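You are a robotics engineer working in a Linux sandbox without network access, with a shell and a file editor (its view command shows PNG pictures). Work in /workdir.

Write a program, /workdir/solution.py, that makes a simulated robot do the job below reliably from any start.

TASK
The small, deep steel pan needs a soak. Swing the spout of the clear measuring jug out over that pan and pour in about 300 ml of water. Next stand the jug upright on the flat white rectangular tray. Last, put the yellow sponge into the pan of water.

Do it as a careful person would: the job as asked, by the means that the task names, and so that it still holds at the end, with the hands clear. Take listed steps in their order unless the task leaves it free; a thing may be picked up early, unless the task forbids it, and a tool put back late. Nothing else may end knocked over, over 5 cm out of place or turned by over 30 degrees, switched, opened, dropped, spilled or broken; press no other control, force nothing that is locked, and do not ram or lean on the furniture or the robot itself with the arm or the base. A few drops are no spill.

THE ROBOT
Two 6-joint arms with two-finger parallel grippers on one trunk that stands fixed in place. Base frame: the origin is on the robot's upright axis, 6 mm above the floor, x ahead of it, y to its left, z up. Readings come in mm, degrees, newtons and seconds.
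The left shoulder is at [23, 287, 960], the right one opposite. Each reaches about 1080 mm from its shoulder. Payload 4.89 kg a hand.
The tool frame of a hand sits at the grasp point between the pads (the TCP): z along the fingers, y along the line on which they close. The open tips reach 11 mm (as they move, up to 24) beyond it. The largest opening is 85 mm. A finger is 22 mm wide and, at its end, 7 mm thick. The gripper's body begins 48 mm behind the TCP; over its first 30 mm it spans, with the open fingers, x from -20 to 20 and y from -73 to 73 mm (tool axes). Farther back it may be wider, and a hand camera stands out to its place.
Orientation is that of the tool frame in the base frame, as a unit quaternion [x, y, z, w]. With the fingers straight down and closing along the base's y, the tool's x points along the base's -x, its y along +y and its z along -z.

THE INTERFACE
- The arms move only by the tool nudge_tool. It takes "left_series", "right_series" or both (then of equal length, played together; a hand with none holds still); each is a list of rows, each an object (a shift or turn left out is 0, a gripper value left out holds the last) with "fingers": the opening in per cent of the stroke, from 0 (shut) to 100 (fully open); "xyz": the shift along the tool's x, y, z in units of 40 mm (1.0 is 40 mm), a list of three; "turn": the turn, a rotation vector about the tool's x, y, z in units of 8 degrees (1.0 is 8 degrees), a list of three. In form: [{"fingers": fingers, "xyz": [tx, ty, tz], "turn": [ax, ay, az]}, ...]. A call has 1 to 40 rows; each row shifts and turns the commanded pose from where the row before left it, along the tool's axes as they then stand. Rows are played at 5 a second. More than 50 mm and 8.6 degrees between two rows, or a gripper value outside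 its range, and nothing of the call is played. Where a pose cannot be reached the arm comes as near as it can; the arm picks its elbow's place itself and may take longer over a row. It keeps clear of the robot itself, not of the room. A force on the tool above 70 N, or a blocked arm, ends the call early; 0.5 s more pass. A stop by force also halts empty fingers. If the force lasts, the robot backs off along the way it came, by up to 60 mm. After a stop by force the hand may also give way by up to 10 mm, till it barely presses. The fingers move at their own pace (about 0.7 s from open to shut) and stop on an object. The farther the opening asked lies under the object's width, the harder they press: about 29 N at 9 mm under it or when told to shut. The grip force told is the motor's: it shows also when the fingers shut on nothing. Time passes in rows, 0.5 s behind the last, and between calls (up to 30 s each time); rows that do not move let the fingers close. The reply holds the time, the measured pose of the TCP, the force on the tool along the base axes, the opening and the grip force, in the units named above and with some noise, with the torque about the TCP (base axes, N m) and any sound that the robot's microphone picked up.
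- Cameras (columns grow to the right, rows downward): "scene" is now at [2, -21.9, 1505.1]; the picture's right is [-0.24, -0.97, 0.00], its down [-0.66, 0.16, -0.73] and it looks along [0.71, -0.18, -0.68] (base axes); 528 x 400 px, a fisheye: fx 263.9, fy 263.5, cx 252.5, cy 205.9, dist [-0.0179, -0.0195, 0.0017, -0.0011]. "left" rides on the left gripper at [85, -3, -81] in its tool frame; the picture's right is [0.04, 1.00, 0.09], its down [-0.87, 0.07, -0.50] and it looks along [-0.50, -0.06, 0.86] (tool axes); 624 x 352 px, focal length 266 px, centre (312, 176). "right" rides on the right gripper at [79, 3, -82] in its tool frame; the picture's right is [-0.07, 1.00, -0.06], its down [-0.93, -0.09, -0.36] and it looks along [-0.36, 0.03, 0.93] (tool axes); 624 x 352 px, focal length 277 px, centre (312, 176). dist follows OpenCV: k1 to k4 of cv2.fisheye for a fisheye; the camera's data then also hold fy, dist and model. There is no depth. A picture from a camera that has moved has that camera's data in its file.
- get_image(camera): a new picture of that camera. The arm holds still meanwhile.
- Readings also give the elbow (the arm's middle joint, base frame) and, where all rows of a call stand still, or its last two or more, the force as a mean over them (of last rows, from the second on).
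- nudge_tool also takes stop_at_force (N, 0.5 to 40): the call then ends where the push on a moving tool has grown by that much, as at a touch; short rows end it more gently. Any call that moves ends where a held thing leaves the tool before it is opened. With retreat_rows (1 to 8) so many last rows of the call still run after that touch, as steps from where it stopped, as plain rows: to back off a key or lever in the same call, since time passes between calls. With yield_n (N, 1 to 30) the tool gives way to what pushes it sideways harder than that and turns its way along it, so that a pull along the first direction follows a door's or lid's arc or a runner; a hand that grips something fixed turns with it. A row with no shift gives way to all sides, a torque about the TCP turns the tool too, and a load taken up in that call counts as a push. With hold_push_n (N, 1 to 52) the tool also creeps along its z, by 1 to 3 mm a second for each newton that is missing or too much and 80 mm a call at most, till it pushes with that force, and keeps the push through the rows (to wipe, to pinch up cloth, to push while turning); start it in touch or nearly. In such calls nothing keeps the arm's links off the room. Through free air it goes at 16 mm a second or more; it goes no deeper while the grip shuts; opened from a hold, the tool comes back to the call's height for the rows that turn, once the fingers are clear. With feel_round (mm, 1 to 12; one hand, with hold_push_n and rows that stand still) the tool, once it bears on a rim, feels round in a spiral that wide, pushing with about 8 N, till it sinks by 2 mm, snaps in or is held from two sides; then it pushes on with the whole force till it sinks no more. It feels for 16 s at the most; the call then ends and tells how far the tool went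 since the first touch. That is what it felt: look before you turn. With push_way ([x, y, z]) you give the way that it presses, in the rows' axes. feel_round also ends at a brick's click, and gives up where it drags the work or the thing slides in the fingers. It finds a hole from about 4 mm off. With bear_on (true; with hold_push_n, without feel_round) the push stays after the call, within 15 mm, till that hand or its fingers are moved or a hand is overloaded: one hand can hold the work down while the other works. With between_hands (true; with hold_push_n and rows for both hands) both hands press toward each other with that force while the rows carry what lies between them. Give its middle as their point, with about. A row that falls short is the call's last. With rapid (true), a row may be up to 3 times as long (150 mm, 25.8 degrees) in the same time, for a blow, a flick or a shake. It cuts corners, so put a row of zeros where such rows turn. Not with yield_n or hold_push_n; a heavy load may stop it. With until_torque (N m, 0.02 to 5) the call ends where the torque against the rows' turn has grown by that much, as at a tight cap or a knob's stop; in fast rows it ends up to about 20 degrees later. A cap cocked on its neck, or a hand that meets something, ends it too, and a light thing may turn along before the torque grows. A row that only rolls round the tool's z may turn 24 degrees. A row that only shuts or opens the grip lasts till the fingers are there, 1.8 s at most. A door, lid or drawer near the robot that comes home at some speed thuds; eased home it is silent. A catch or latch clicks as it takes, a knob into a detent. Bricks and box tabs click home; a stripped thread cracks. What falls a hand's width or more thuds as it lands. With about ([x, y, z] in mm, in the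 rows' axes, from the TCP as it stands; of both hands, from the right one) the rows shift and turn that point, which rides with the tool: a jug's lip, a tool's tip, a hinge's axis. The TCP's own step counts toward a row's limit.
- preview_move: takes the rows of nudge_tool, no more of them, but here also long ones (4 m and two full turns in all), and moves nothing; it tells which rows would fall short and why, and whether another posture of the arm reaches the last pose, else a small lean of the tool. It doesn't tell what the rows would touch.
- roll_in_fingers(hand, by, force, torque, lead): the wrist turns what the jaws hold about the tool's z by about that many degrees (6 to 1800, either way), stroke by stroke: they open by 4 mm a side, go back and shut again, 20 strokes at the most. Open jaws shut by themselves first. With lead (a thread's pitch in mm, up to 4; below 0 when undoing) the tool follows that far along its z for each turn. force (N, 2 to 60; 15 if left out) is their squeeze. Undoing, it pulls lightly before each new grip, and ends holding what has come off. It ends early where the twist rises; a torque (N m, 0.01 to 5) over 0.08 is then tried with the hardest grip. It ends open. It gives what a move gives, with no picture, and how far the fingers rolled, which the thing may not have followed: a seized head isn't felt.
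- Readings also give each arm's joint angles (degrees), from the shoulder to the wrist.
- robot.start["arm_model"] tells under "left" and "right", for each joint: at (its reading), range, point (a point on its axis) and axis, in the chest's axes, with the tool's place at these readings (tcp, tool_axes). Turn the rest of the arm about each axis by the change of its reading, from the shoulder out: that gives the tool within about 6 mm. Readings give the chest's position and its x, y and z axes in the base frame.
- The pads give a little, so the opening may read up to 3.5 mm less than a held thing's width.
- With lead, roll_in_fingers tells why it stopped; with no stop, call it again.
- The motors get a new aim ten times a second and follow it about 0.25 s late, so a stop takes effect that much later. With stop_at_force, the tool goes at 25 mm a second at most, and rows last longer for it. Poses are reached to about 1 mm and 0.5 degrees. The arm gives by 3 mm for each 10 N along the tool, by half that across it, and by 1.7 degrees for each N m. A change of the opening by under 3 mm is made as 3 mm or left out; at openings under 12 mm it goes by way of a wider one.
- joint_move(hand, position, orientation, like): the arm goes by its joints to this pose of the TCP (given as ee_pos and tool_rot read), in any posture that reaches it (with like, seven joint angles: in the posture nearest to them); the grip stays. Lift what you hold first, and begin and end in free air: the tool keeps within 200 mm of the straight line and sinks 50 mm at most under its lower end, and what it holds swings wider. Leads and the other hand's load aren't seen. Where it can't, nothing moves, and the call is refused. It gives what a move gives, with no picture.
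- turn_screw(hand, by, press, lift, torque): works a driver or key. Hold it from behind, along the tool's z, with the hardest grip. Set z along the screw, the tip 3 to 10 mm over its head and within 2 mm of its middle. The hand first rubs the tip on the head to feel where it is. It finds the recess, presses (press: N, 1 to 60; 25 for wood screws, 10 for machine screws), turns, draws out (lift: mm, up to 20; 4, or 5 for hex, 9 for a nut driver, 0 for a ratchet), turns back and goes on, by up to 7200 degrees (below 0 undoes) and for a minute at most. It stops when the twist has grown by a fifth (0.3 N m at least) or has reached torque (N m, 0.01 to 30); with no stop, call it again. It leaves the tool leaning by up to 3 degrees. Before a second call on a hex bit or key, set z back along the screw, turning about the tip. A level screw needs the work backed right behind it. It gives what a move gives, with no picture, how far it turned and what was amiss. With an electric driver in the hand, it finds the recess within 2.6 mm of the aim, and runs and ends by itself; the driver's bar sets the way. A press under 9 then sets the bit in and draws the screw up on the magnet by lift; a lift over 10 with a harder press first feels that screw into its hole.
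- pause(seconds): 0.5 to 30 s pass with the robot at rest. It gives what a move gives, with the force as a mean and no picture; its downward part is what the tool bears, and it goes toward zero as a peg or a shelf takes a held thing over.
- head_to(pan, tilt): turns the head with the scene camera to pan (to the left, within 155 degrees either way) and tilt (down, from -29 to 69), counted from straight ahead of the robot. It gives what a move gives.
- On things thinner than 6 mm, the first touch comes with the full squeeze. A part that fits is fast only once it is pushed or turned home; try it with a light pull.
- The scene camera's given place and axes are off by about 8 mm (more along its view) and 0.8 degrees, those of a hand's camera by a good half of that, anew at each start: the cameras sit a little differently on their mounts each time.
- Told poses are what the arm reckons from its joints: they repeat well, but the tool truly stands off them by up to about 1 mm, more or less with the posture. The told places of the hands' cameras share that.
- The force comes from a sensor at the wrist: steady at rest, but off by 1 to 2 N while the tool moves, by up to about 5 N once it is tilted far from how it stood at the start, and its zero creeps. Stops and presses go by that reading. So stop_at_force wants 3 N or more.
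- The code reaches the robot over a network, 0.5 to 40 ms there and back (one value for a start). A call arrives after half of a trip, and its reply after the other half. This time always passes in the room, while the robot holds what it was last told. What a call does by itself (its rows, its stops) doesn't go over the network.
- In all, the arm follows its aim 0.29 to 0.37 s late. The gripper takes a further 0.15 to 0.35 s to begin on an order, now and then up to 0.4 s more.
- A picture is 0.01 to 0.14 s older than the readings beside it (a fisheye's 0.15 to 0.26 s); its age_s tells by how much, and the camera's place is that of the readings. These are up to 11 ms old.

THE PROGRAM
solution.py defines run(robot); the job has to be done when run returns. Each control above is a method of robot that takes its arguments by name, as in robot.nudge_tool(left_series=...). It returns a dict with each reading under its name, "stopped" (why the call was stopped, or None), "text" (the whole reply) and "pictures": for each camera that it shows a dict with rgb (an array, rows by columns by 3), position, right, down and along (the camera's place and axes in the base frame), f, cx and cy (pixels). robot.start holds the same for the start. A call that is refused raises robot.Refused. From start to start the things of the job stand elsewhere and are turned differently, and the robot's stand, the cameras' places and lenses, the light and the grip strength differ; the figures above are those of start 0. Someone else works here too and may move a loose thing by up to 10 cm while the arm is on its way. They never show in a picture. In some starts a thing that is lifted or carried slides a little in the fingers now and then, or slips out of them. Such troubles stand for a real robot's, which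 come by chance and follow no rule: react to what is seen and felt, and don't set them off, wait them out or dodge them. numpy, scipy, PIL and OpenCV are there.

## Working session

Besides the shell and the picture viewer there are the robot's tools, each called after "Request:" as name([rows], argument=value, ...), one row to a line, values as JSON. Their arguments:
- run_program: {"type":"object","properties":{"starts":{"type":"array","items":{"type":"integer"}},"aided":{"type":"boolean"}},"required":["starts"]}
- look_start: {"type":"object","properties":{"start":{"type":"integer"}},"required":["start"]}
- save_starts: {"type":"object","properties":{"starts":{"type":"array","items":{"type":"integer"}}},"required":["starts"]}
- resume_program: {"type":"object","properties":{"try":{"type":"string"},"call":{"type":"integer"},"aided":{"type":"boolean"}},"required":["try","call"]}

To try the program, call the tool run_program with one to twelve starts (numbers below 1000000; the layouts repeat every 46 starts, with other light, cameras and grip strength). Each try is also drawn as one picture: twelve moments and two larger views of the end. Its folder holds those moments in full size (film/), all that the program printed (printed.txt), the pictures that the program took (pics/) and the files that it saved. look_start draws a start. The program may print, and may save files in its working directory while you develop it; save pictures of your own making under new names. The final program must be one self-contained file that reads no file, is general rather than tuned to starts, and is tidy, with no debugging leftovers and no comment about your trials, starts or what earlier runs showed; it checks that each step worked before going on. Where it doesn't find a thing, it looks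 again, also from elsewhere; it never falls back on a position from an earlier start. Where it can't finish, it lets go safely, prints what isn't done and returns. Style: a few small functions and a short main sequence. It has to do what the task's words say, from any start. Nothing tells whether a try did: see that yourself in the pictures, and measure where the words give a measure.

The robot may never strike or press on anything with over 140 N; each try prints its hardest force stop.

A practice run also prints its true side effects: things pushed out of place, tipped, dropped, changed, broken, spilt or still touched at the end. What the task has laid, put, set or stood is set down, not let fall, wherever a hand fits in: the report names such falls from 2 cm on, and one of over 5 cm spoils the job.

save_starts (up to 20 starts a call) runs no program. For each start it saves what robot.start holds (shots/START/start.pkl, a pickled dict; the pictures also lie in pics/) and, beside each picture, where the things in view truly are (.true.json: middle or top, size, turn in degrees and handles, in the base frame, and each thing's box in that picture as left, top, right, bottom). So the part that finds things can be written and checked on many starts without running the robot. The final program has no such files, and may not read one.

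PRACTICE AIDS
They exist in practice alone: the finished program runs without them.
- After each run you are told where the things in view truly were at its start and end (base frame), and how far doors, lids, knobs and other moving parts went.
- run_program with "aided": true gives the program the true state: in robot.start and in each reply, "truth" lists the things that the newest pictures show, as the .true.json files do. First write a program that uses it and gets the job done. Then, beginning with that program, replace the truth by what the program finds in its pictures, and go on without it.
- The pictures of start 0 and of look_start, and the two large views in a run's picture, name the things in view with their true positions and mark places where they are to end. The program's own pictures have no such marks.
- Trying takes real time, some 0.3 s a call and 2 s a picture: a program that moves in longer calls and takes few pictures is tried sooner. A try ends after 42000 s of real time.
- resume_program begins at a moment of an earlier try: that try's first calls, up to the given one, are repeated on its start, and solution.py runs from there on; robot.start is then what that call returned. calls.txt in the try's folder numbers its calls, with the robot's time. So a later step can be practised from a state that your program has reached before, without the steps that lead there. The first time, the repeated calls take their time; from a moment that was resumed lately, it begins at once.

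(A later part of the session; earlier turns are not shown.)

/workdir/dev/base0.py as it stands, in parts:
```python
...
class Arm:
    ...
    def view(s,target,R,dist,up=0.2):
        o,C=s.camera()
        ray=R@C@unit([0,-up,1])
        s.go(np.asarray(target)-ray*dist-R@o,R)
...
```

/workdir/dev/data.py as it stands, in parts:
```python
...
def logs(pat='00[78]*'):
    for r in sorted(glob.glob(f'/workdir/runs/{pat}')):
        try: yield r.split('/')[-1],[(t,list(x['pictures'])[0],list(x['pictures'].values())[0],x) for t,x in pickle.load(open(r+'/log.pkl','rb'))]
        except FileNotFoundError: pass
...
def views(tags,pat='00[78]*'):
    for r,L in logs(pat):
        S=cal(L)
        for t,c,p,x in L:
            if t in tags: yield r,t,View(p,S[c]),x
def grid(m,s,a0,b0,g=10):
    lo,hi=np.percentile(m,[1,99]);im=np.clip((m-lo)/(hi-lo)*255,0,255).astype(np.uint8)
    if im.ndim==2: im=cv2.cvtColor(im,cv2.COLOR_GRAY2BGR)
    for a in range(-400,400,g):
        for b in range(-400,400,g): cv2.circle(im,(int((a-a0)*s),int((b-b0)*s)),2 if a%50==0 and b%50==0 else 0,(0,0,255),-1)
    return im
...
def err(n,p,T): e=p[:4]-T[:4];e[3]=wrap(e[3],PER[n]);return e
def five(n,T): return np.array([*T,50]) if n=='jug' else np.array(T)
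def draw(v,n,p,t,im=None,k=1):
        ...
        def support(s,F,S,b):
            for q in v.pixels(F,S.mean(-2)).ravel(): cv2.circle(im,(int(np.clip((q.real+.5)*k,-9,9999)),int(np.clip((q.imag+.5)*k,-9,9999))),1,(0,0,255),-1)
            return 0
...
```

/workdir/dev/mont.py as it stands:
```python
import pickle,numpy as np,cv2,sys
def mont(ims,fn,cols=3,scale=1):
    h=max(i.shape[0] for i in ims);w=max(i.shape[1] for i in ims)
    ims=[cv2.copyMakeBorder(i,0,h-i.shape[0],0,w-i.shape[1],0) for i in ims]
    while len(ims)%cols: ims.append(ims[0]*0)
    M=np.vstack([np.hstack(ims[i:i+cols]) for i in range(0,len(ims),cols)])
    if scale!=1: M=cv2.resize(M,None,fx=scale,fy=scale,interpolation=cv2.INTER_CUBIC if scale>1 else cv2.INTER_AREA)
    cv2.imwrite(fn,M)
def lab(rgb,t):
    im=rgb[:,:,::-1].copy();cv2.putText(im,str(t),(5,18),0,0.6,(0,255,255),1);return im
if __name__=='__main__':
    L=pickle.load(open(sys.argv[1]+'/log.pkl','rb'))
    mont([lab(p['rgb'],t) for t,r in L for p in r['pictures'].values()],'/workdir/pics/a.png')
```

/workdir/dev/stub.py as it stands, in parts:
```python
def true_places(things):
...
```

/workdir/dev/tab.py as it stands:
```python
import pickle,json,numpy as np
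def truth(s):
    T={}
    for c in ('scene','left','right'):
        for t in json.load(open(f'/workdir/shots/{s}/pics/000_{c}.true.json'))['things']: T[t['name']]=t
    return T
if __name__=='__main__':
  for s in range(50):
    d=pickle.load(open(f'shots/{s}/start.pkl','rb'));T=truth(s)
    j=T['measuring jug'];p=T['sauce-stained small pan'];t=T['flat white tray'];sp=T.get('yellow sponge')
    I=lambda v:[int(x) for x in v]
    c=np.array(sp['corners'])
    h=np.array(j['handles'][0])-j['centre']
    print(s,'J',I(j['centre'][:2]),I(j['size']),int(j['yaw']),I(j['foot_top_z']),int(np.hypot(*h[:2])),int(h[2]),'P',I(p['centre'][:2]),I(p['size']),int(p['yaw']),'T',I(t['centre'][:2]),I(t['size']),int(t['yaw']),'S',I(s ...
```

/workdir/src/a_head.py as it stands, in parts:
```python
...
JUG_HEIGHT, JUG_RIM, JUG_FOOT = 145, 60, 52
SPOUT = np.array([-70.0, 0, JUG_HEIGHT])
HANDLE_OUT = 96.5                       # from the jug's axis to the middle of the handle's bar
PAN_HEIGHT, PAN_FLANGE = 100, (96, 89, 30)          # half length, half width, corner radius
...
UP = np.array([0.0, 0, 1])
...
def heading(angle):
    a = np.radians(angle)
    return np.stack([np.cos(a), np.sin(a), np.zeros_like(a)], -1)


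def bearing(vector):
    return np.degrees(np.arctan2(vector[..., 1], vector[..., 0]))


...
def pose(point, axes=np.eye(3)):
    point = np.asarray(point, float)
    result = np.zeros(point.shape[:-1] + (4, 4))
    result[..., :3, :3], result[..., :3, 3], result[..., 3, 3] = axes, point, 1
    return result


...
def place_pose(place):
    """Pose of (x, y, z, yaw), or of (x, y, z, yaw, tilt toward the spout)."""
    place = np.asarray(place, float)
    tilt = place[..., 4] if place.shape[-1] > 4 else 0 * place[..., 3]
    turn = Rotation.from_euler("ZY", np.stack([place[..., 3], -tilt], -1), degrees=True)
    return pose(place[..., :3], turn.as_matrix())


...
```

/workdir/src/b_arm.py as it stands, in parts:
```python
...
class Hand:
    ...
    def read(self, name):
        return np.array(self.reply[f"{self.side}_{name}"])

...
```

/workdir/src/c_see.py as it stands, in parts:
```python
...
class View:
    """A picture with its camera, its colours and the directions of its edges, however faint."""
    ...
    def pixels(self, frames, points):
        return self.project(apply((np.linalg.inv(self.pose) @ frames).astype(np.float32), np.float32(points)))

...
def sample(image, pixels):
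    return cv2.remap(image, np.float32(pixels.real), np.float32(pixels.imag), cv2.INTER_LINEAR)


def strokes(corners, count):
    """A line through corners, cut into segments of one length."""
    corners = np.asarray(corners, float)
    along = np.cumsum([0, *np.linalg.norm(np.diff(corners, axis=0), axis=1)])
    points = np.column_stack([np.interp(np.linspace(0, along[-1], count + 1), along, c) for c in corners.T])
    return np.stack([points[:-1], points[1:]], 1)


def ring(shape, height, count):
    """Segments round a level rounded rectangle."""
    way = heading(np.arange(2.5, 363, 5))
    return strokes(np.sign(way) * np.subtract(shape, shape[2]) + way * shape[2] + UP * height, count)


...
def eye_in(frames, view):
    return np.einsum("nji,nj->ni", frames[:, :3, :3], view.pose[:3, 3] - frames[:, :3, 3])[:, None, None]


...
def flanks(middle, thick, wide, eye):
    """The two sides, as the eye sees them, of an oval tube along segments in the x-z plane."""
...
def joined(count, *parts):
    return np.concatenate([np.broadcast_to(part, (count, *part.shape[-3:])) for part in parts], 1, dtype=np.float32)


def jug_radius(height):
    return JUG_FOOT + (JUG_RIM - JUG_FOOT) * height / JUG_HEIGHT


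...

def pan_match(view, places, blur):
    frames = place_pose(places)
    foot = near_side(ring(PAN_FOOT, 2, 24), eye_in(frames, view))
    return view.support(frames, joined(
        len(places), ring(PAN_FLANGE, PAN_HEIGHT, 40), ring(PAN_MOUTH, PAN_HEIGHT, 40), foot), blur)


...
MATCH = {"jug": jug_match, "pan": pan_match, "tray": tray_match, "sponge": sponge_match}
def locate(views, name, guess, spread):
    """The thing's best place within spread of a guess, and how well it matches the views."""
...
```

View /workdir/pics/b.png

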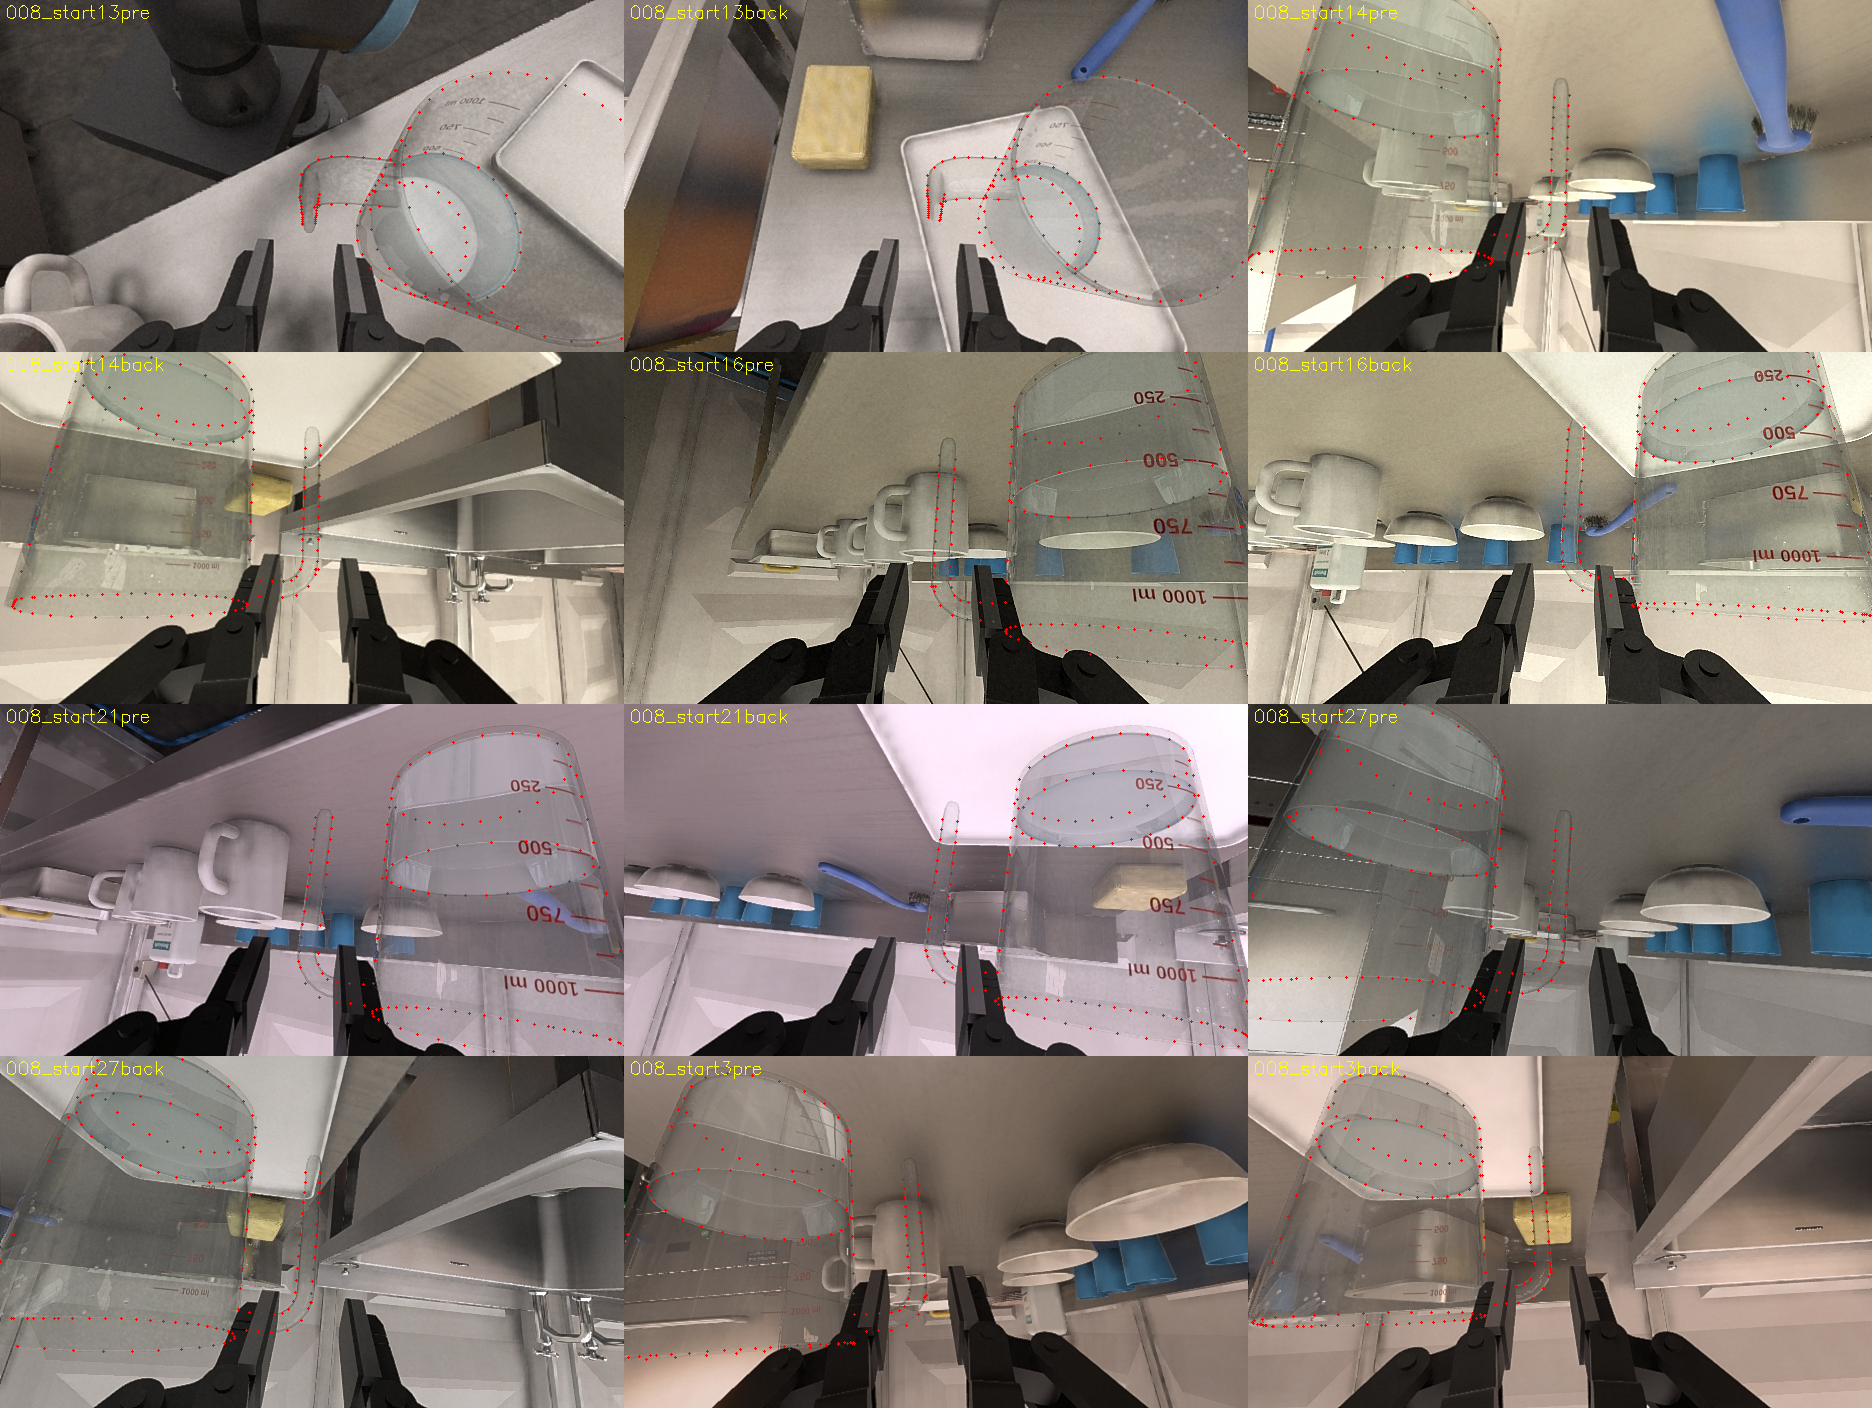

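```bash
cd /workdir/dev; cat > t8.py <<'E'
from data import *
from scipy.optimize import minimize
q=np.array([58.7,145,9.8,51,1,50,51,59,5,11.5,134,84,93,130,97,120,95,102,0,0.])
names='rimr rimz spout footr footz water0 flank0 flank1 thick wide topz topx cx cz bx bz lowx endx dx dz'.split()
def jm(view, places, blur,q=q):
    frames, level = place_pose(places[:, :4]), places[:, 4, None, None, None]
    eye, circle, angle = eye_in(frames, view), ring((1, 1, 1), 0, 24), np.arange(0.0, 361, 5)
    rim = heading(angle) * (q[0] + q[2] * np.exp(-((angle - 180) / 17) ** 2))[:, None]
    axis = strokes([UP * 5, UP * 135], 10)
    body = joined(len(places), strokes(rim + UP * q[1], 40), circle * q[3] + UP*q[4],
                  circle * (q[5]+level*8/145) + UP * level,
                  *flanks(axis, *[q[6]+(q[7]-q[6])*axis[..., 2]/145] * 2, eye))
    bar = strokes([[62, 0, q[10]], [q[11], 0, q[10]], [q[12], 0, q[13]], [q[14], 0, q[15]], [q[16], 0, 30]], 18)
    handle = joined(len(places), *flanks(bar, q[8], q[9], eye), strokes([[q[17], -9, 120], [q[17], 9, 120]], 3),
                    strokes(rim[31:42] + UP * q[1], 8))
    return 0.7 * view.support(frames, body, blur) + 0.3 * view.support(frames, handle, blur)
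MATCH['jug']=jm
G={}
for r,t,v,x in views(('jugtop','pre','hover')):
    G.setdefault((r,tuple(x['T']['jug'].round())),[]).append(v)
for it in range(4):
    P={k:locate(V,'jug',np.array([*k[1],65]),[1.5,1.5,1.5,1,30] if it<3 else [15,15,10,10,30]) for k,V in G.items()}
    print(np.mean([s for p,s in P.values()]),np.mean([err('jug',p,np.array(k[1])) for k,(p,s) in P.items()],0),np.std([err('jug',p,np.array(k[1])) for k,(p,s) in P.items()],0))
    if it==3: break
    f=lambda qq:np.mean([jm(v,P[k][0][None],1,qq) for k,V in G.items() for v in V])
    for i in range(18):
        c=np.array([-1.6,-.8,-.4,0,.4,.8,1.6])/(1+it*.5);q[i]+=c[np.argmax([f(q+d*np.eye(20)[i]) for d in c])]
    print(dict(zip(names,q.round(1).tolist())))
for k,(p,s) in P.items(): print(k[0],(np.linalg.inv(place_pose(k[1]))@place_pose(p[:4])@[96.5,0,0,1])[:3]-[96.5,0,0],p[4].round(1),round(s,2))
A,Z=np.meshgrid(np.arange(0,360,.25),np.arange(0,145,.25));M=[]
for k,V in G.items():
    v=V[-1];M.append(sample(v.colour,v.pixels(place_pose(P[k][0][:4]),heading(A)*jug_radius(Z)[...,None]+UP*Z[...,None]))[...,1])
m=np.mean(M,0);cv2.imwrite('../pics/a.png',grid(np.clip(m-cv2.GaussianBlur(m,(0,0),12),0,1),4,0,0))
E
python3 t8.py
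```

```text
0.35826182 [ 0.4 -0.   0.6 -0. ] [1.  1.1 0.9 0.6]
{'rimr': 58.7, 'rimz': 145.0, 'spout': 11.4, 'footr': 51.4, 'footz': 2.6, 'water0': 49.2, 'flank0': 50.6, 'flank1': 58.2, 'thick': 4.6, 'wide': 11.5, 'topz': 133.6, 'topx': 84.0, 'cx': 91.4, 'cz': 129.2, 'bx': 96.6, 'bz': 120.8, 'lowx': 94.6, 'endx': 101.6, 'dx': 0.0, 'dz': 0.0}
0.3695757 [0.2 0.  0.7 0. ] [1.1 1.1 0.8 0.6]
{'rimr': 59.0, 'rimz': 145.0, 'spout': 11.9, 'footr': 51.1, 'footz': 3.7, 'water0': 48.9, 'flank0': 50.6, 'flank1': 58.2, 'thick': 4.9, 'wide': 11.5, 'topz': 133.6, 'topx': 83.5, 'cx': 90.9, 'cz': 129.5, 'bx': 96.6, 'bz': 120.3, 'lowx': 94.3, 'endx': 101.3, 'dx': 0.0, 'dz': 0.0}
0.37387997 [0.2 0.  0.8 0. ] [1.1 1.1 0.8 0.6]
{'rimr': 58.8, 'rimz': 145.0, 'spout': 12.7, 'footr': 50.7, 'footz': 4.5, 'water0': 48.9, 'flank0': 50.6, 'flank1': 58.0, 'thick': 4.9, 'wide': 11.5, 'topz': 133.6, 'topx': 83.5, 'cx': 90.9, 'cz': 129.5, 'bx': 96.6, 'bz': 120.1, 'lowx': 94.3, 'endx': 101.3, 'dx': 0.0, 'dz': 0.0}
0.38264656 [0.2 0.1 0.9 0.2] [1.4 1.5 1.2 0.8]
007_start0 [2.2 0.6 0.8] 65.8 0.48
007_start20 [ 0.9 -2.   1.4] 57.6 0.32
007_start20 [ 1.8  1.7 -0.1] 57.6 0.25
007_start22 [1.1 0.2 0.6] 54.6 0.47
008_start1 [ 2.7 -2.3 -1.3] 61.5 0.45
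008_start11 [1.8 2.7 2.7] 51.0 0.47
008_start13 [ 1.1  0.7 -1.6] 66.0 0.39
008_start14 [2.8 1.6 2.7] 56.2 0.44
008_start16 [2.2 0.5 1.1] 65.1 0.36
008_start21 [-0.8  0.6  0.3] 62.7 0.41
008_start27 [1.9 0.4 1.7] 66.0 0.36
008_start3 [ 1.2 -0.6  0.6] 65.6 0.45
008_start33 [0.2 2.  2.2] 58.6 0.38
008_start42 [ 0.9 -0.9  0.4] 66.1 0.35
008_start42 [1.7 2.2 1.5] 65.9 0.26
008_start6 [-1.   1.3  1.7] 52.8 0.37
008_start9 [ 1.3 -2.2  0.4] 62.5 0.31
```

View /workdir/pics/a.png

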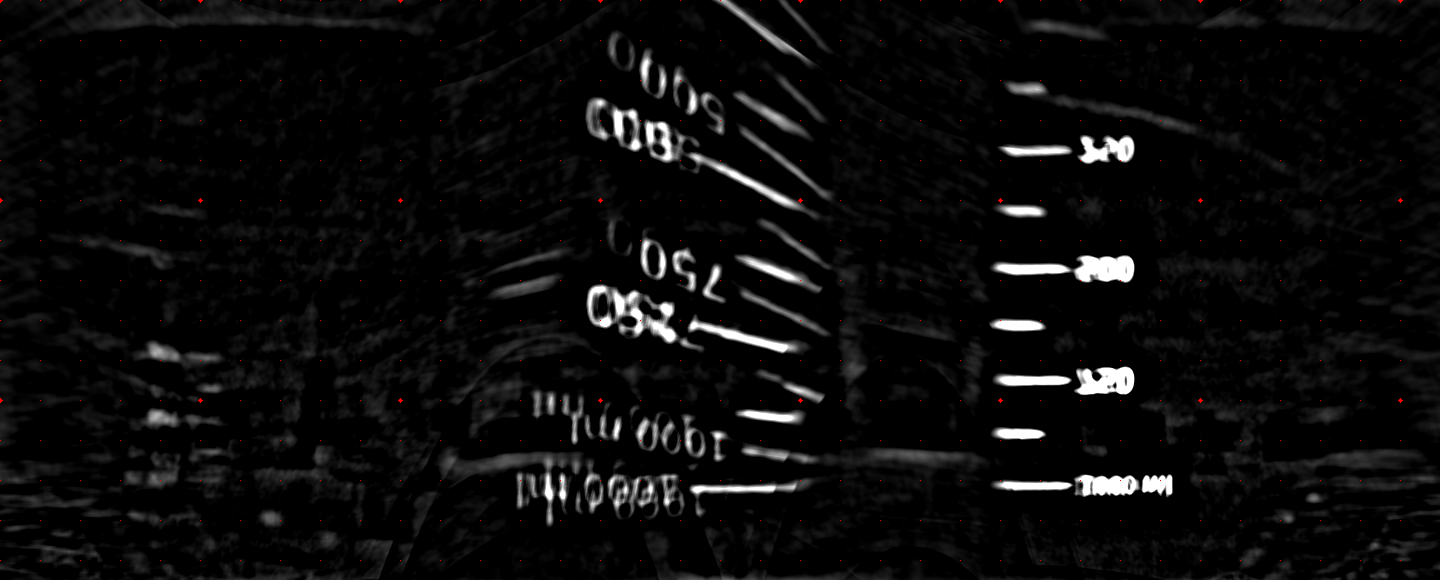

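```bash
cd /workdir; python3 - <<'E'
s=open('src/c_see.py').read()
a=s.index('def jug_radius');b=s.index('def pan_match')
s=s[:a]+'''def bore(height):
    return np.interp(height, [0, JUG_HEIGHT], JUG_BORE)


def jug_match(view, places, blur):
    """Support for jugs at (x, y, z, yaw, water level)."""
    frames, level = place_pose(places[:, :4]), places[:, 4, None, None, None]
    eye, circle, angle = eye_in(frames, view), ring((1, 1, 1), 0, 24), np.arange(0.0, 361, 5)
    rim = heading(angle) * (JUG_RIM - 1.2 + 11 * np.exp(-((angle - 180) / 18) ** 2))[:, None] + UP * JUG_HEIGHT
    axis = strokes([UP * 5, UP * 135], 10)
    wall = bore(axis[..., 2]) + 1.2
    body = joined(len(places), strokes(rim, 40), circle * (JUG_FOOT - 1.2) + UP * 4.5,
                  circle * (bore(level) - 0.3) + UP * level, *flanks(axis, wall, wall, eye))
    handle = joined(len(places), *flanks(strokes(HANDLE, 18), 5, 11.5, eye),
                    strokes([[101.5, -9, 120], [101.5, 9, 120]], 3), strokes(rim[31:42], 8))
    return 0.7 * view.support(frames, body, blur) + 0.3 * view.support(frames, handle, blur)


'''+s[b:]
open('src/c_see.py','w').write(s)
s=open('src/a_head.py').read()
s=s.replace('''HANDLE_OUT = 96.5 ''','''JUG_BORE, JUG_FLOOR = (49.4, 57), 6     # inner radius at foot and rim; thickness of the bottom
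HANDLE = [[62, 0, 133.6], [83.5, 0, 133.6], [91, 0, 129.5], [96.6, 0, 120], [94.3, 0, 30]]
HANDLE_OUT = 96 ''')
open('src/a_head.py','w').write(s)
E
cd dev; cat > t9.py <<'E'
from data import *
import re
def water(level=None,tilt=0):
    z,x=np.meshgrid(np.arange(JUG_FLOOR+.5,JUG_HEIGHT),np.arange(-59.5,60))
    width=2*np.sqrt(np.maximum(bore(z)**2-x*x,0))
    top=level if level is not None else JUG_HEIGHT-(x-SPOUT[0])*np.tan(np.radians(tilt))
    return (width*np.clip(top-z+.5,0,1)).sum()/1000
tl=np.arange(20,90,.5);vv=[water(tilt=t) for t in tl]
G={}
for r,t,v,x in views(('jugtop2','back','pre','jugtop')):
    G.setdefault(r,{})[t]=(v,x['T']['jug'])
for r,g in G.items():
    m=re.search(r'mass (\d+) end ([\d.]+) poured (\d+)',open(f'../runs/{r}/printed.txt').read())
    a,_=locate([g['jugtop'][0],g['pre'][0]],'jug',np.array([*g['pre'][1],65]),[10,10,5,8,30])
    b,s=locate([g['jugtop2'][0],g['back'][0]],'jug',np.array([*g['back'][1],30]),[20,20,5,12,22])
    c,s2=locate([g['back'][0]],'jug',np.array([*g['back'][1],30]),[20,20,5,12,22])
    print(r,m.groups(),a[4].round(1),b[4].round(1),c[4].round(1),round(s,2),round(s2,2),'V0',round(water(a[4])),'empty',round(int(m[1])-water(a[4])),'poured',round(water(a[4])-water(b[4])),'tilt off',round(np.interp(-water(b[4]),-np.array(vv),tl)-float(m[2]),1))
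print([(t,round(water(tilt=t))) for t in range(40,86,4)])
E
python3 t9.py
cat > t10.py <<'E'
from data import *
from tab import truth
def scenes():
    for r,L in logs(): yield r,L[0][2],L[0][3]['T']
    for s in range(50): yield s,pickle.load(open(f'../shots/{s}/start.pkl','rb'))['pictures']['scene'],true_places(truth(s).values())
ims=[];E={}
for r,p,T in scenes():
    v=View(p);o=[];t0=time.time();bad=False;im=None
    for n in MATCH:
        q,s=locate([v],n,five(n,[*(heading(bearing(v.pose[:3,2]))*750)[:2],880,0])+([0,0,0,0,10] if n=='jug' else 0),[550,550,0,180,20])
        e=err(n,q,T[n]);ok=np.hypot(*e[:2])<70;o.append(f'{n} {e[[0,1,3]].round()} {s:.2f}'+('' if ok else ' BAD'));bad|=not ok;im=draw(v,n,q,r,im)
    print(r,*o,round(time.time()-t0,1))
    if bad: ims.append(im)
mont(ims[:12],'../pics/a.png')
E
python3 t10.py
```

```text
007_start0 ('671', '65.2', '301') 66.3 27.5 27.1 0.46 0.4 V0 498 empty 173 poured 328 tilt off -1.1
007_start20 ('574', '72.1', '345') 57.6 14.6 14.6 0.29 0.25 V0 423 empty 151 poured 356 tilt off -1.0
007_start22 ('570', '72.4', '327') 54.4 12.0 14.3 0.39 0.34 V0 396 empty 174 poured 349 tilt off 0.6
008_start1 ('627', '66.4', '332') 60.9 25.4 23.3 0.42 0.44 V0 451 empty 176 poured 298 tilt off -1.3
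008_start11 ('575', '70.1', '297') 52.7 18.7 17.9 0.4 0.43 V0 381 empty 194 poured 281 tilt off -1.4
008_start13 ('698', '61.3', '258') 64.8 34.6 34.1 0.35 0.33 V0 485 empty 213 poured 257 tilt off -0.4
008_start14 ('581', '69.7', '302') 57.4 19.5 18.0 0.39 0.34 V0 421 empty 160 poured 315 tilt off -1.5
008_start16 ('688', '62.0', '259') 65.1 32.5 33.0 0.34 0.31 V0 488 empty 200 poured 277 tilt off -0.2
008_start21 ('640', '65.5', '299') 61.8 25.8 26.0 0.46 0.37 V0 459 empty 181 poured 303 tilt off -0.6
008_start27 ('678', '62.7', '258') 65.6 31.7 31.9 0.35 0.33 V0 492 empty 186 poured 287 tilt off -0.5
008_start3 ('719', '59.8', '203') 65.1 38.0 37.8 0.44 0.46 V0 488 empty 231 poured 231 tilt off -0.3
008_start33 ('574', '70.1', '345') 58.2 16.2 17.8 0.4 0.35 V0 428 empty 146 poured 348 tilt off 0.0
008_start42 ('673', '63.0', '317') 65.0 30.0 28.3 0.3 0.24 V0 488 empty 185 poured 296 tilt off -0.1
008_start6 ('599', '68.4', '295') 52.9 20.2 20.9 0.42 0.33 V0 382 empty 217 poured 270 tilt off -0.6
008_start9 ('651', '64.6', '296') 62.0 26.3 27.1 0.32 0.27 V0 461 empty 190 poured 300 tilt off 0.1
[(40, 687), (44, 609), (48, 522), (52, 426), (56, 332), (60, 247), (64, 172), (68, 109), (72, 58), (76, 21), (80, 2), (84, 0)]
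007_start0 jug [-374.  279.   -0.] 0.35 BAD pan [-6. -6. -0.] 0.63 tray [-16.  -8.   0.] 0.83 sponge [-11.  -8.  -0.] 0.86 3.5
007_start20 jug [ 12. -22.   1.] 0.40 pan [20. -6. -1.] 0.64 tray [  3. -13.   1.] 0.86 sponge [12. -8. -0.] 0.60 3.8
007_start22 jug [319.  60.  26.] 0.39 BAD pan [ 24. -11.  -0.] 0.59 tray [ 8. -9. -1.] 0.80 sponge [15. -8. -1.] 0.83 3.6
008_start1 jug [ 491. -201.   16.] 0.31 BAD pan [28.  2.  0.] 0.55 tray [-272. -197.   -5.] 0.80 BAD sponge [16. -2.  1.] 0.83 3.4
008_start11 jug [-324. -266.  104.] 0.39 BAD pan [-1.  4. -2.] 0.68 tray [-11.   4.  -0.] 0.84 sponge [-8.  5. -0.] 0.86 4.1
008_start13 jug [-53. 611.  90.] 0.43 BAD pan [ 44. -24.   2.] 0.62 tray [319. 419.  75.] 0.58 BAD sponge [ 25. -10.  -0.] 0.85 3.8
008_start14 jug [-448.  669. -106.] 0.35 BAD pan [33. 18.  0.] 0.56 tray [-304.  -90.   -2.] 0.79 BAD sponge [16. 14.  0.] 0.83 3.6
008_start16 jug [-413.  543. -149.] 0.48 BAD pan [16. -0. -1.] 0.64 tray [ 8. -2. -1.] 0.86 sponge [ 9. -6. -0.] 0.74 3.7
008_start21 jug [  7. -10.   1.] 0.41 pan [8. 2. 1.] 0.63 tray [-1. -5.  0.] 0.84 sponge [ 0. -4. -1.] 0.84 3.7
008_start27 jug [-207.  616. -122.] 0.38 BAD pan [-726. -196.  -20.] 0.55 BAD tray [-288. -182.  -89.] 0.75 BAD sponge [43. -8.  1.] 0.81 3.3
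008_start3 jug [-361.  -39.  103.] 0.36 BAD pan [ 4.  1. -0.] 0.62 tray [ 0. -1. -1.] 0.82 sponge [ 0. -4. -0.] 0.83 4.0
008_start33 jug [-389.  -94.  -36.] 0.38 BAD pan [16.  7.  2.] 0.63 tray [-281. -128.   13.] 0.76 BAD sponge [4. 7. 0.] 0.73 3.4
008_start42 jug [-335. -165.   11.] 0.37 BAD pan [20. -5.  1.] 0.60 tray [ 4. -1.  1.] 0.77 sponge [12.  3. -1.] 0.75 3.8
008_start6 jug [-24. 566.  24.] 0.44 BAD pan [-12. -14.  -2.] 0.65 tray [-263. -249.  -67.] 0.57 BAD sponge [-367. -464.    5.] 0.69 BAD 4.0
008_start9 jug [-262.  -35.  131.] 0.35 BAD pan [-726.  -45.   17.] 0.53 BAD tray [-226. -116.   58.] 0.73 BAD sponge [38. 12.  1.] 0.81 3.5
0 jug [-457.  487.  -98.] 0.36 BAD pan [-5. -4.  1.] 0.57 tray [-287.  -98.    8.] 0.82 BAD sponge [-11.  -5.   0.] 0.84 3.4
1 jug [-343.  310.  160.] 0.32 BAD pan [-695. -216.  -13.] 0.58 BAD tray [-262. -215.   -4.] 0.74 BAD sponge [ 18. -10.  -1.] 0.82 3.6
2 jug [-349.  323.  -79.] 0.35 BAD pan [-743. -165.    4.] 0.54 BAD tray [-228. -235.   31.] 0.78 BAD sponge [30.  0.  1.] 0.82 4.0
3 jug [-317.  499.   66.] 0.33 BAD pan [10.  1. -1.] 0.59 tray [ 4.  0. -1.] 0.77 sponge [ 7. -2. -0.] 0.83 4.0
4 jug [ 24. -18.   6.] 0.34 pan [-678.  -78.   -2.] 0.59 BAD tray [-251. -176.   10.] 0.81 BAD sponge [32. -8. -1.] 0.83 3.6
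5 jug [-431.  333.   78.] 0.35 BAD pan [  3. -19.  -2.] 0.62 tray [-259. -150.  -54.] 0.82 BAD sponge [ -5. -23.  -2.] 0.82 3.8
6 jug [469. -26.  74.] 0.38 BAD pan [-455. -628.  -86.] 0.54 BAD tray [-274. -257.  -65.] 0.87 BAD sponge [-375. -480.    8.] 0.60 BAD 3.8
7 jug [-407.  255.   17.] 0.35 BAD pan [40. -8.  1.] 0.66 tray [-264. -144.  -58.] 0.84 BAD sponge [22. -2. -1.] 0.85 3.5
8 jug [-449.  197.  177.] 0.36 BAD pan [20. -9.  1.] 0.68 tray [  4. -12.   0.] 0.83 sponge [  9. -13.  -0.] 0.85 3.9
9 jug [-194.  439.   90.] 0.37 BAD pan [60.  3.  2.] 0.52 tray [-222. -167.   58.] 0.63 BAD sponge [38.  2.  0.] 0.80 3.4
10 jug [ 347. -382.  -67.] 0.38 BAD pan [-13.  -6.   2.] 0.57 tray [-273. -169.   -1.] 0.73 BAD sponge [-15.  -9.  -1.] 0.73 3.8
11 jug [-228.  144.   97.] 0.36 BAD pan [-1.  5. -1.] 0.66 tray [-250. -174.  -49.] 0.81 BAD sponge [-7.  6.  1.] 0.84 3.8
12 jug [ 24. -12. -50.] 0.34 pan [-677. -232.   11.] 0.60 BAD tray [-298. -152.   17.] 0.73 BAD sponge [34.  6.  2.] 0.81 3.5
13 jug [516. -15.  84.] 0.36 BAD pan [ 31. -16.   0.] 0.60 tray [ 8.  3. -1.] 0.77 sponge [22. -1.  0.] 0.85 3.9
14 jug [ 397. -456.   62.] 0.36 BAD pan [35. 14. -4.] 0.60 tray [9. 9. 1.] 0.72 sponge [16. 14.  0.] 0.84 3.6
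15 jug [254. 290. 149.] 0.28 BAD pan [-5.  7. -1.] 0.63 tray [-10.   7.  -1.] 0.76 sponge [-5.  7. -2.] 0.82 3.3
16 jug [  83.  -43. -106.] 0.34 BAD pan [10.  5. -1.] 0.61 tray [-342.   43.  -85.] 0.85 BAD sponge [-613.  115.   15.] 0.61 BAD 3.5
17 jug [ 1.  6. -2.] 0.43 pan [13.  2. -1.] 0.59 tray [ 4.  6. -1.] 0.79 sponge [12.  4. -1.] 0.86 3.9
18 jug [-256.  265.    4.] 0.37 BAD pan [-2.  1.  1.] 0.61 tray [-292. -101.   17.] 0.84 BAD sponge [-4.  3.  0.] 0.74 3.7
19 jug [ 0. -5. 13.] 0.40 pan [-3.  1.  2.] 0.69 tray [-11.  -1.   1.] 0.79 sponge [-11.  -2.   0.] 0.87 3.8
20 jug [ 439. -320.  161.] 0.39 BAD pan [ 8. -7. -1.] 0.62 tray [ -3. -11.   0.] 0.84 sponge [  1. -10.  -1.] 0.52 3.8
21 jug [ 3. -9. -0.] 0.37 pan [ 3.  1. -0.] 0.58 tray [-4. -4.  0.] 0.78 sponge [-5. -4. -0.] 0.85 3.6
22 jug [310.  60.  25.] 0.37 BAD pan [ 26. -11.   0.] 0.57 tray [-270. -165.    5.] 0.83 BAD sponge [16. -9. -2.] 0.78 3.7
23 jug [-550.  472.  142.] 0.40 BAD pan [-10.  -2.  -1.] 0.59 tray [-12.  -7.   1.] 0.85 sponge [-14.  -6.   1.] 0.83 3.5
24 jug [-392.  485.  -38.] 0.37 BAD pan [-32. -11.  -2.] 0.61 tray [-26.  -9.  -0.] 0.81 sponge [-30. -13.  -0.] 0.85 3.4
25 jug [ 427. -257.   89.] 0.34 BAD pan [-27.   2.  -1.] 0.65 tray [-19.   2.  -1.] 0.78 sponge [-26.  -4.   0.] 0.84 3.2
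26 jug [  1.  14. -12.] 0.37 pan [  5.  26. -87.] 0.63 tray [-10.  18.   1.] 0.78 sponge [-9. 24. -0.] 0.81 3.5
27 jug [-311.  290.   49.] 0.35 BAD pan [-721. -211.  -20.] 0.59 BAD tray [-286. -188.  -90.] 0.75 BAD sponge [ 33. -14.  -1.] 0.81 3.3
28 jug [ 422. -650.    5.] 0.35 BAD pan [ 36. -16.   0.] 0.53 tray [-278.  -99.  -81.] 0.78 BAD sponge [ 25. -13.   0.] 0.71 3.1
29 jug [ 395. -376. -137.] 0.36 BAD pan [36. -2. -0.] 0.62 tray [24. -4.  0.] 0.77 sponge [27. -3. -0.] 0.82 3.5
30 jug [ 382. -393.  -63.] 0.40 BAD pan [8. 7. 0.] 0.64 tray [-335. -115.  -83.] 0.89 BAD sponge [3. 1. 0.] 0.57 3.2
31 jug [-400.  224.   84.] 0.35 BAD pan [  2.   3. -87.] 0.55 tray [-277. -168.    8.] 0.84 BAD sponge [-641.   54.   13.] 0.66 BAD 2.8
32 jug [-355.  136. -127.] 0.34 BAD pan [-582.   21.   10.] 0.52 BAD tray [-317. -153.   18.] 0.78 BAD sponge [ 8. -3.  1.] 0.83 3.1
33 jug [ 442. -163.  126.] 0.33 BAD pan [14.  6.  2.] 0.60 tray [-291. -131.   13.] 0.82 BAD sponge [ 4. 11.  2.] 0.70 3.1
34 jug [17.  9. -2.] 0.41 pan [-1. 14.  1.] 0.67 tray [-1. 10.  2.] 0.88 sponge [-8.  9.  1.] 0.87 3.5
35 jug [-221.  373.  -88.] 0.34 BAD pan [-12.   1.  89.] 0.60 tray [-318. -211.  -79.] 0.83 BAD sponge [-19.   0.   2.] 0.83 3.6
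36 jug [ 359. -234.  -27.] 0.36 BAD pan [16. -6. -2.] 0.59 tray [-271. -138.  -90.] 0.81 BAD sponge [11. -5. -1.] 0.85 3.1
37 jug [ 301. -529.  -99.] 0.36 BAD pan [ 6. 13.  1.] 0.63 tray [-302. -123.   11.] 0.81 BAD sponge [-1. 15. -0.] 0.84 3.4
38 jug [ 295. -375.   85.] 0.37 BAD pan [-5. 20. -0.] 0.58 tray [-8. 18.  0.] 0.78 sponge [-6. 17. -1.] 0.63 3.3
39 jug [-314.  441.   78.] 0.34 BAD pan [28.  6.  1.] 0.56 tray [-225. -154.   15.] 0.76 BAD sponge [17.  4.  1.] 0.84 3.4
40 jug [459. -30. -50.] 0.37 BAD pan [-299. -347.   79.] 0.53 BAD tray [  6. -11.  -0.] 0.81 sponge [  5. -17.  -0.] 0.84 3.1
41 jug [ 414. -335.  -42.] 0.40 BAD pan [-766. -234.  -29.] 0.58 BAD tray [-316. -185.  -40.] 0.86 BAD sponge [ -2. -16.   0.] 0.80 3.0
42 jug [-242.  356.  141.] 0.31 BAD pan [18. -4. -0.] 0.60 tray [-307. -165.  -88.] 0.80 BAD sponge [ 182. -740.  -24.] 0.67 BAD 3.4
43 jug [355. 297. -30.] 0.33 BAD pan [-14. -12.   0.] 0.62 tray [-212. -210.    9.] 0.79 BAD sponge [-11. -16.  -0.] 0.73 3.4
44 jug [ 235.  110. -171.] 0.33 BAD pan [47. -8.  1.] 0.50 tray [ 9. -5. -0.] 0.66 sponge [27. -3. -1.] 0.79 3.1
45 jug [-395.  444.   50.] 0.32 BAD pan [-11.   5.   1.] 0.54 tray [-277. -225.  -65.] 0.82 BAD sponge [-16.   1.   0.] 0.82 3.6
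46 jug [-309.  437.  166.] 0.35 BAD pan [13.  2. -1.] 0.59 tray [-298.  -67.    7.] 0.84 BAD sponge [ 8.  4. -1.] 0.83 3.2
47 jug [-379.  327.  -48.] 0.29 BAD pan [-11.   2.   0.] 0.56 tray [-9. -2.  0.] 0.78 sponge [-14.  -2.   0.] 0.85 3.6
48 jug [-369.  324.  113.] 0.32 BAD pan [ 27. -19.  88.] 0.51 tray [-11. -12.  -0.] 0.65 sponge [  1. -12.   0.] 0.83 3.6
49 jug [11.  9. 11.] 0.41 pan [11.  3. -2.] 0.65 tray [ 9.  2. -0.] 0.87 sponge [ 8. -0.  1.] 0.78 3.6
```

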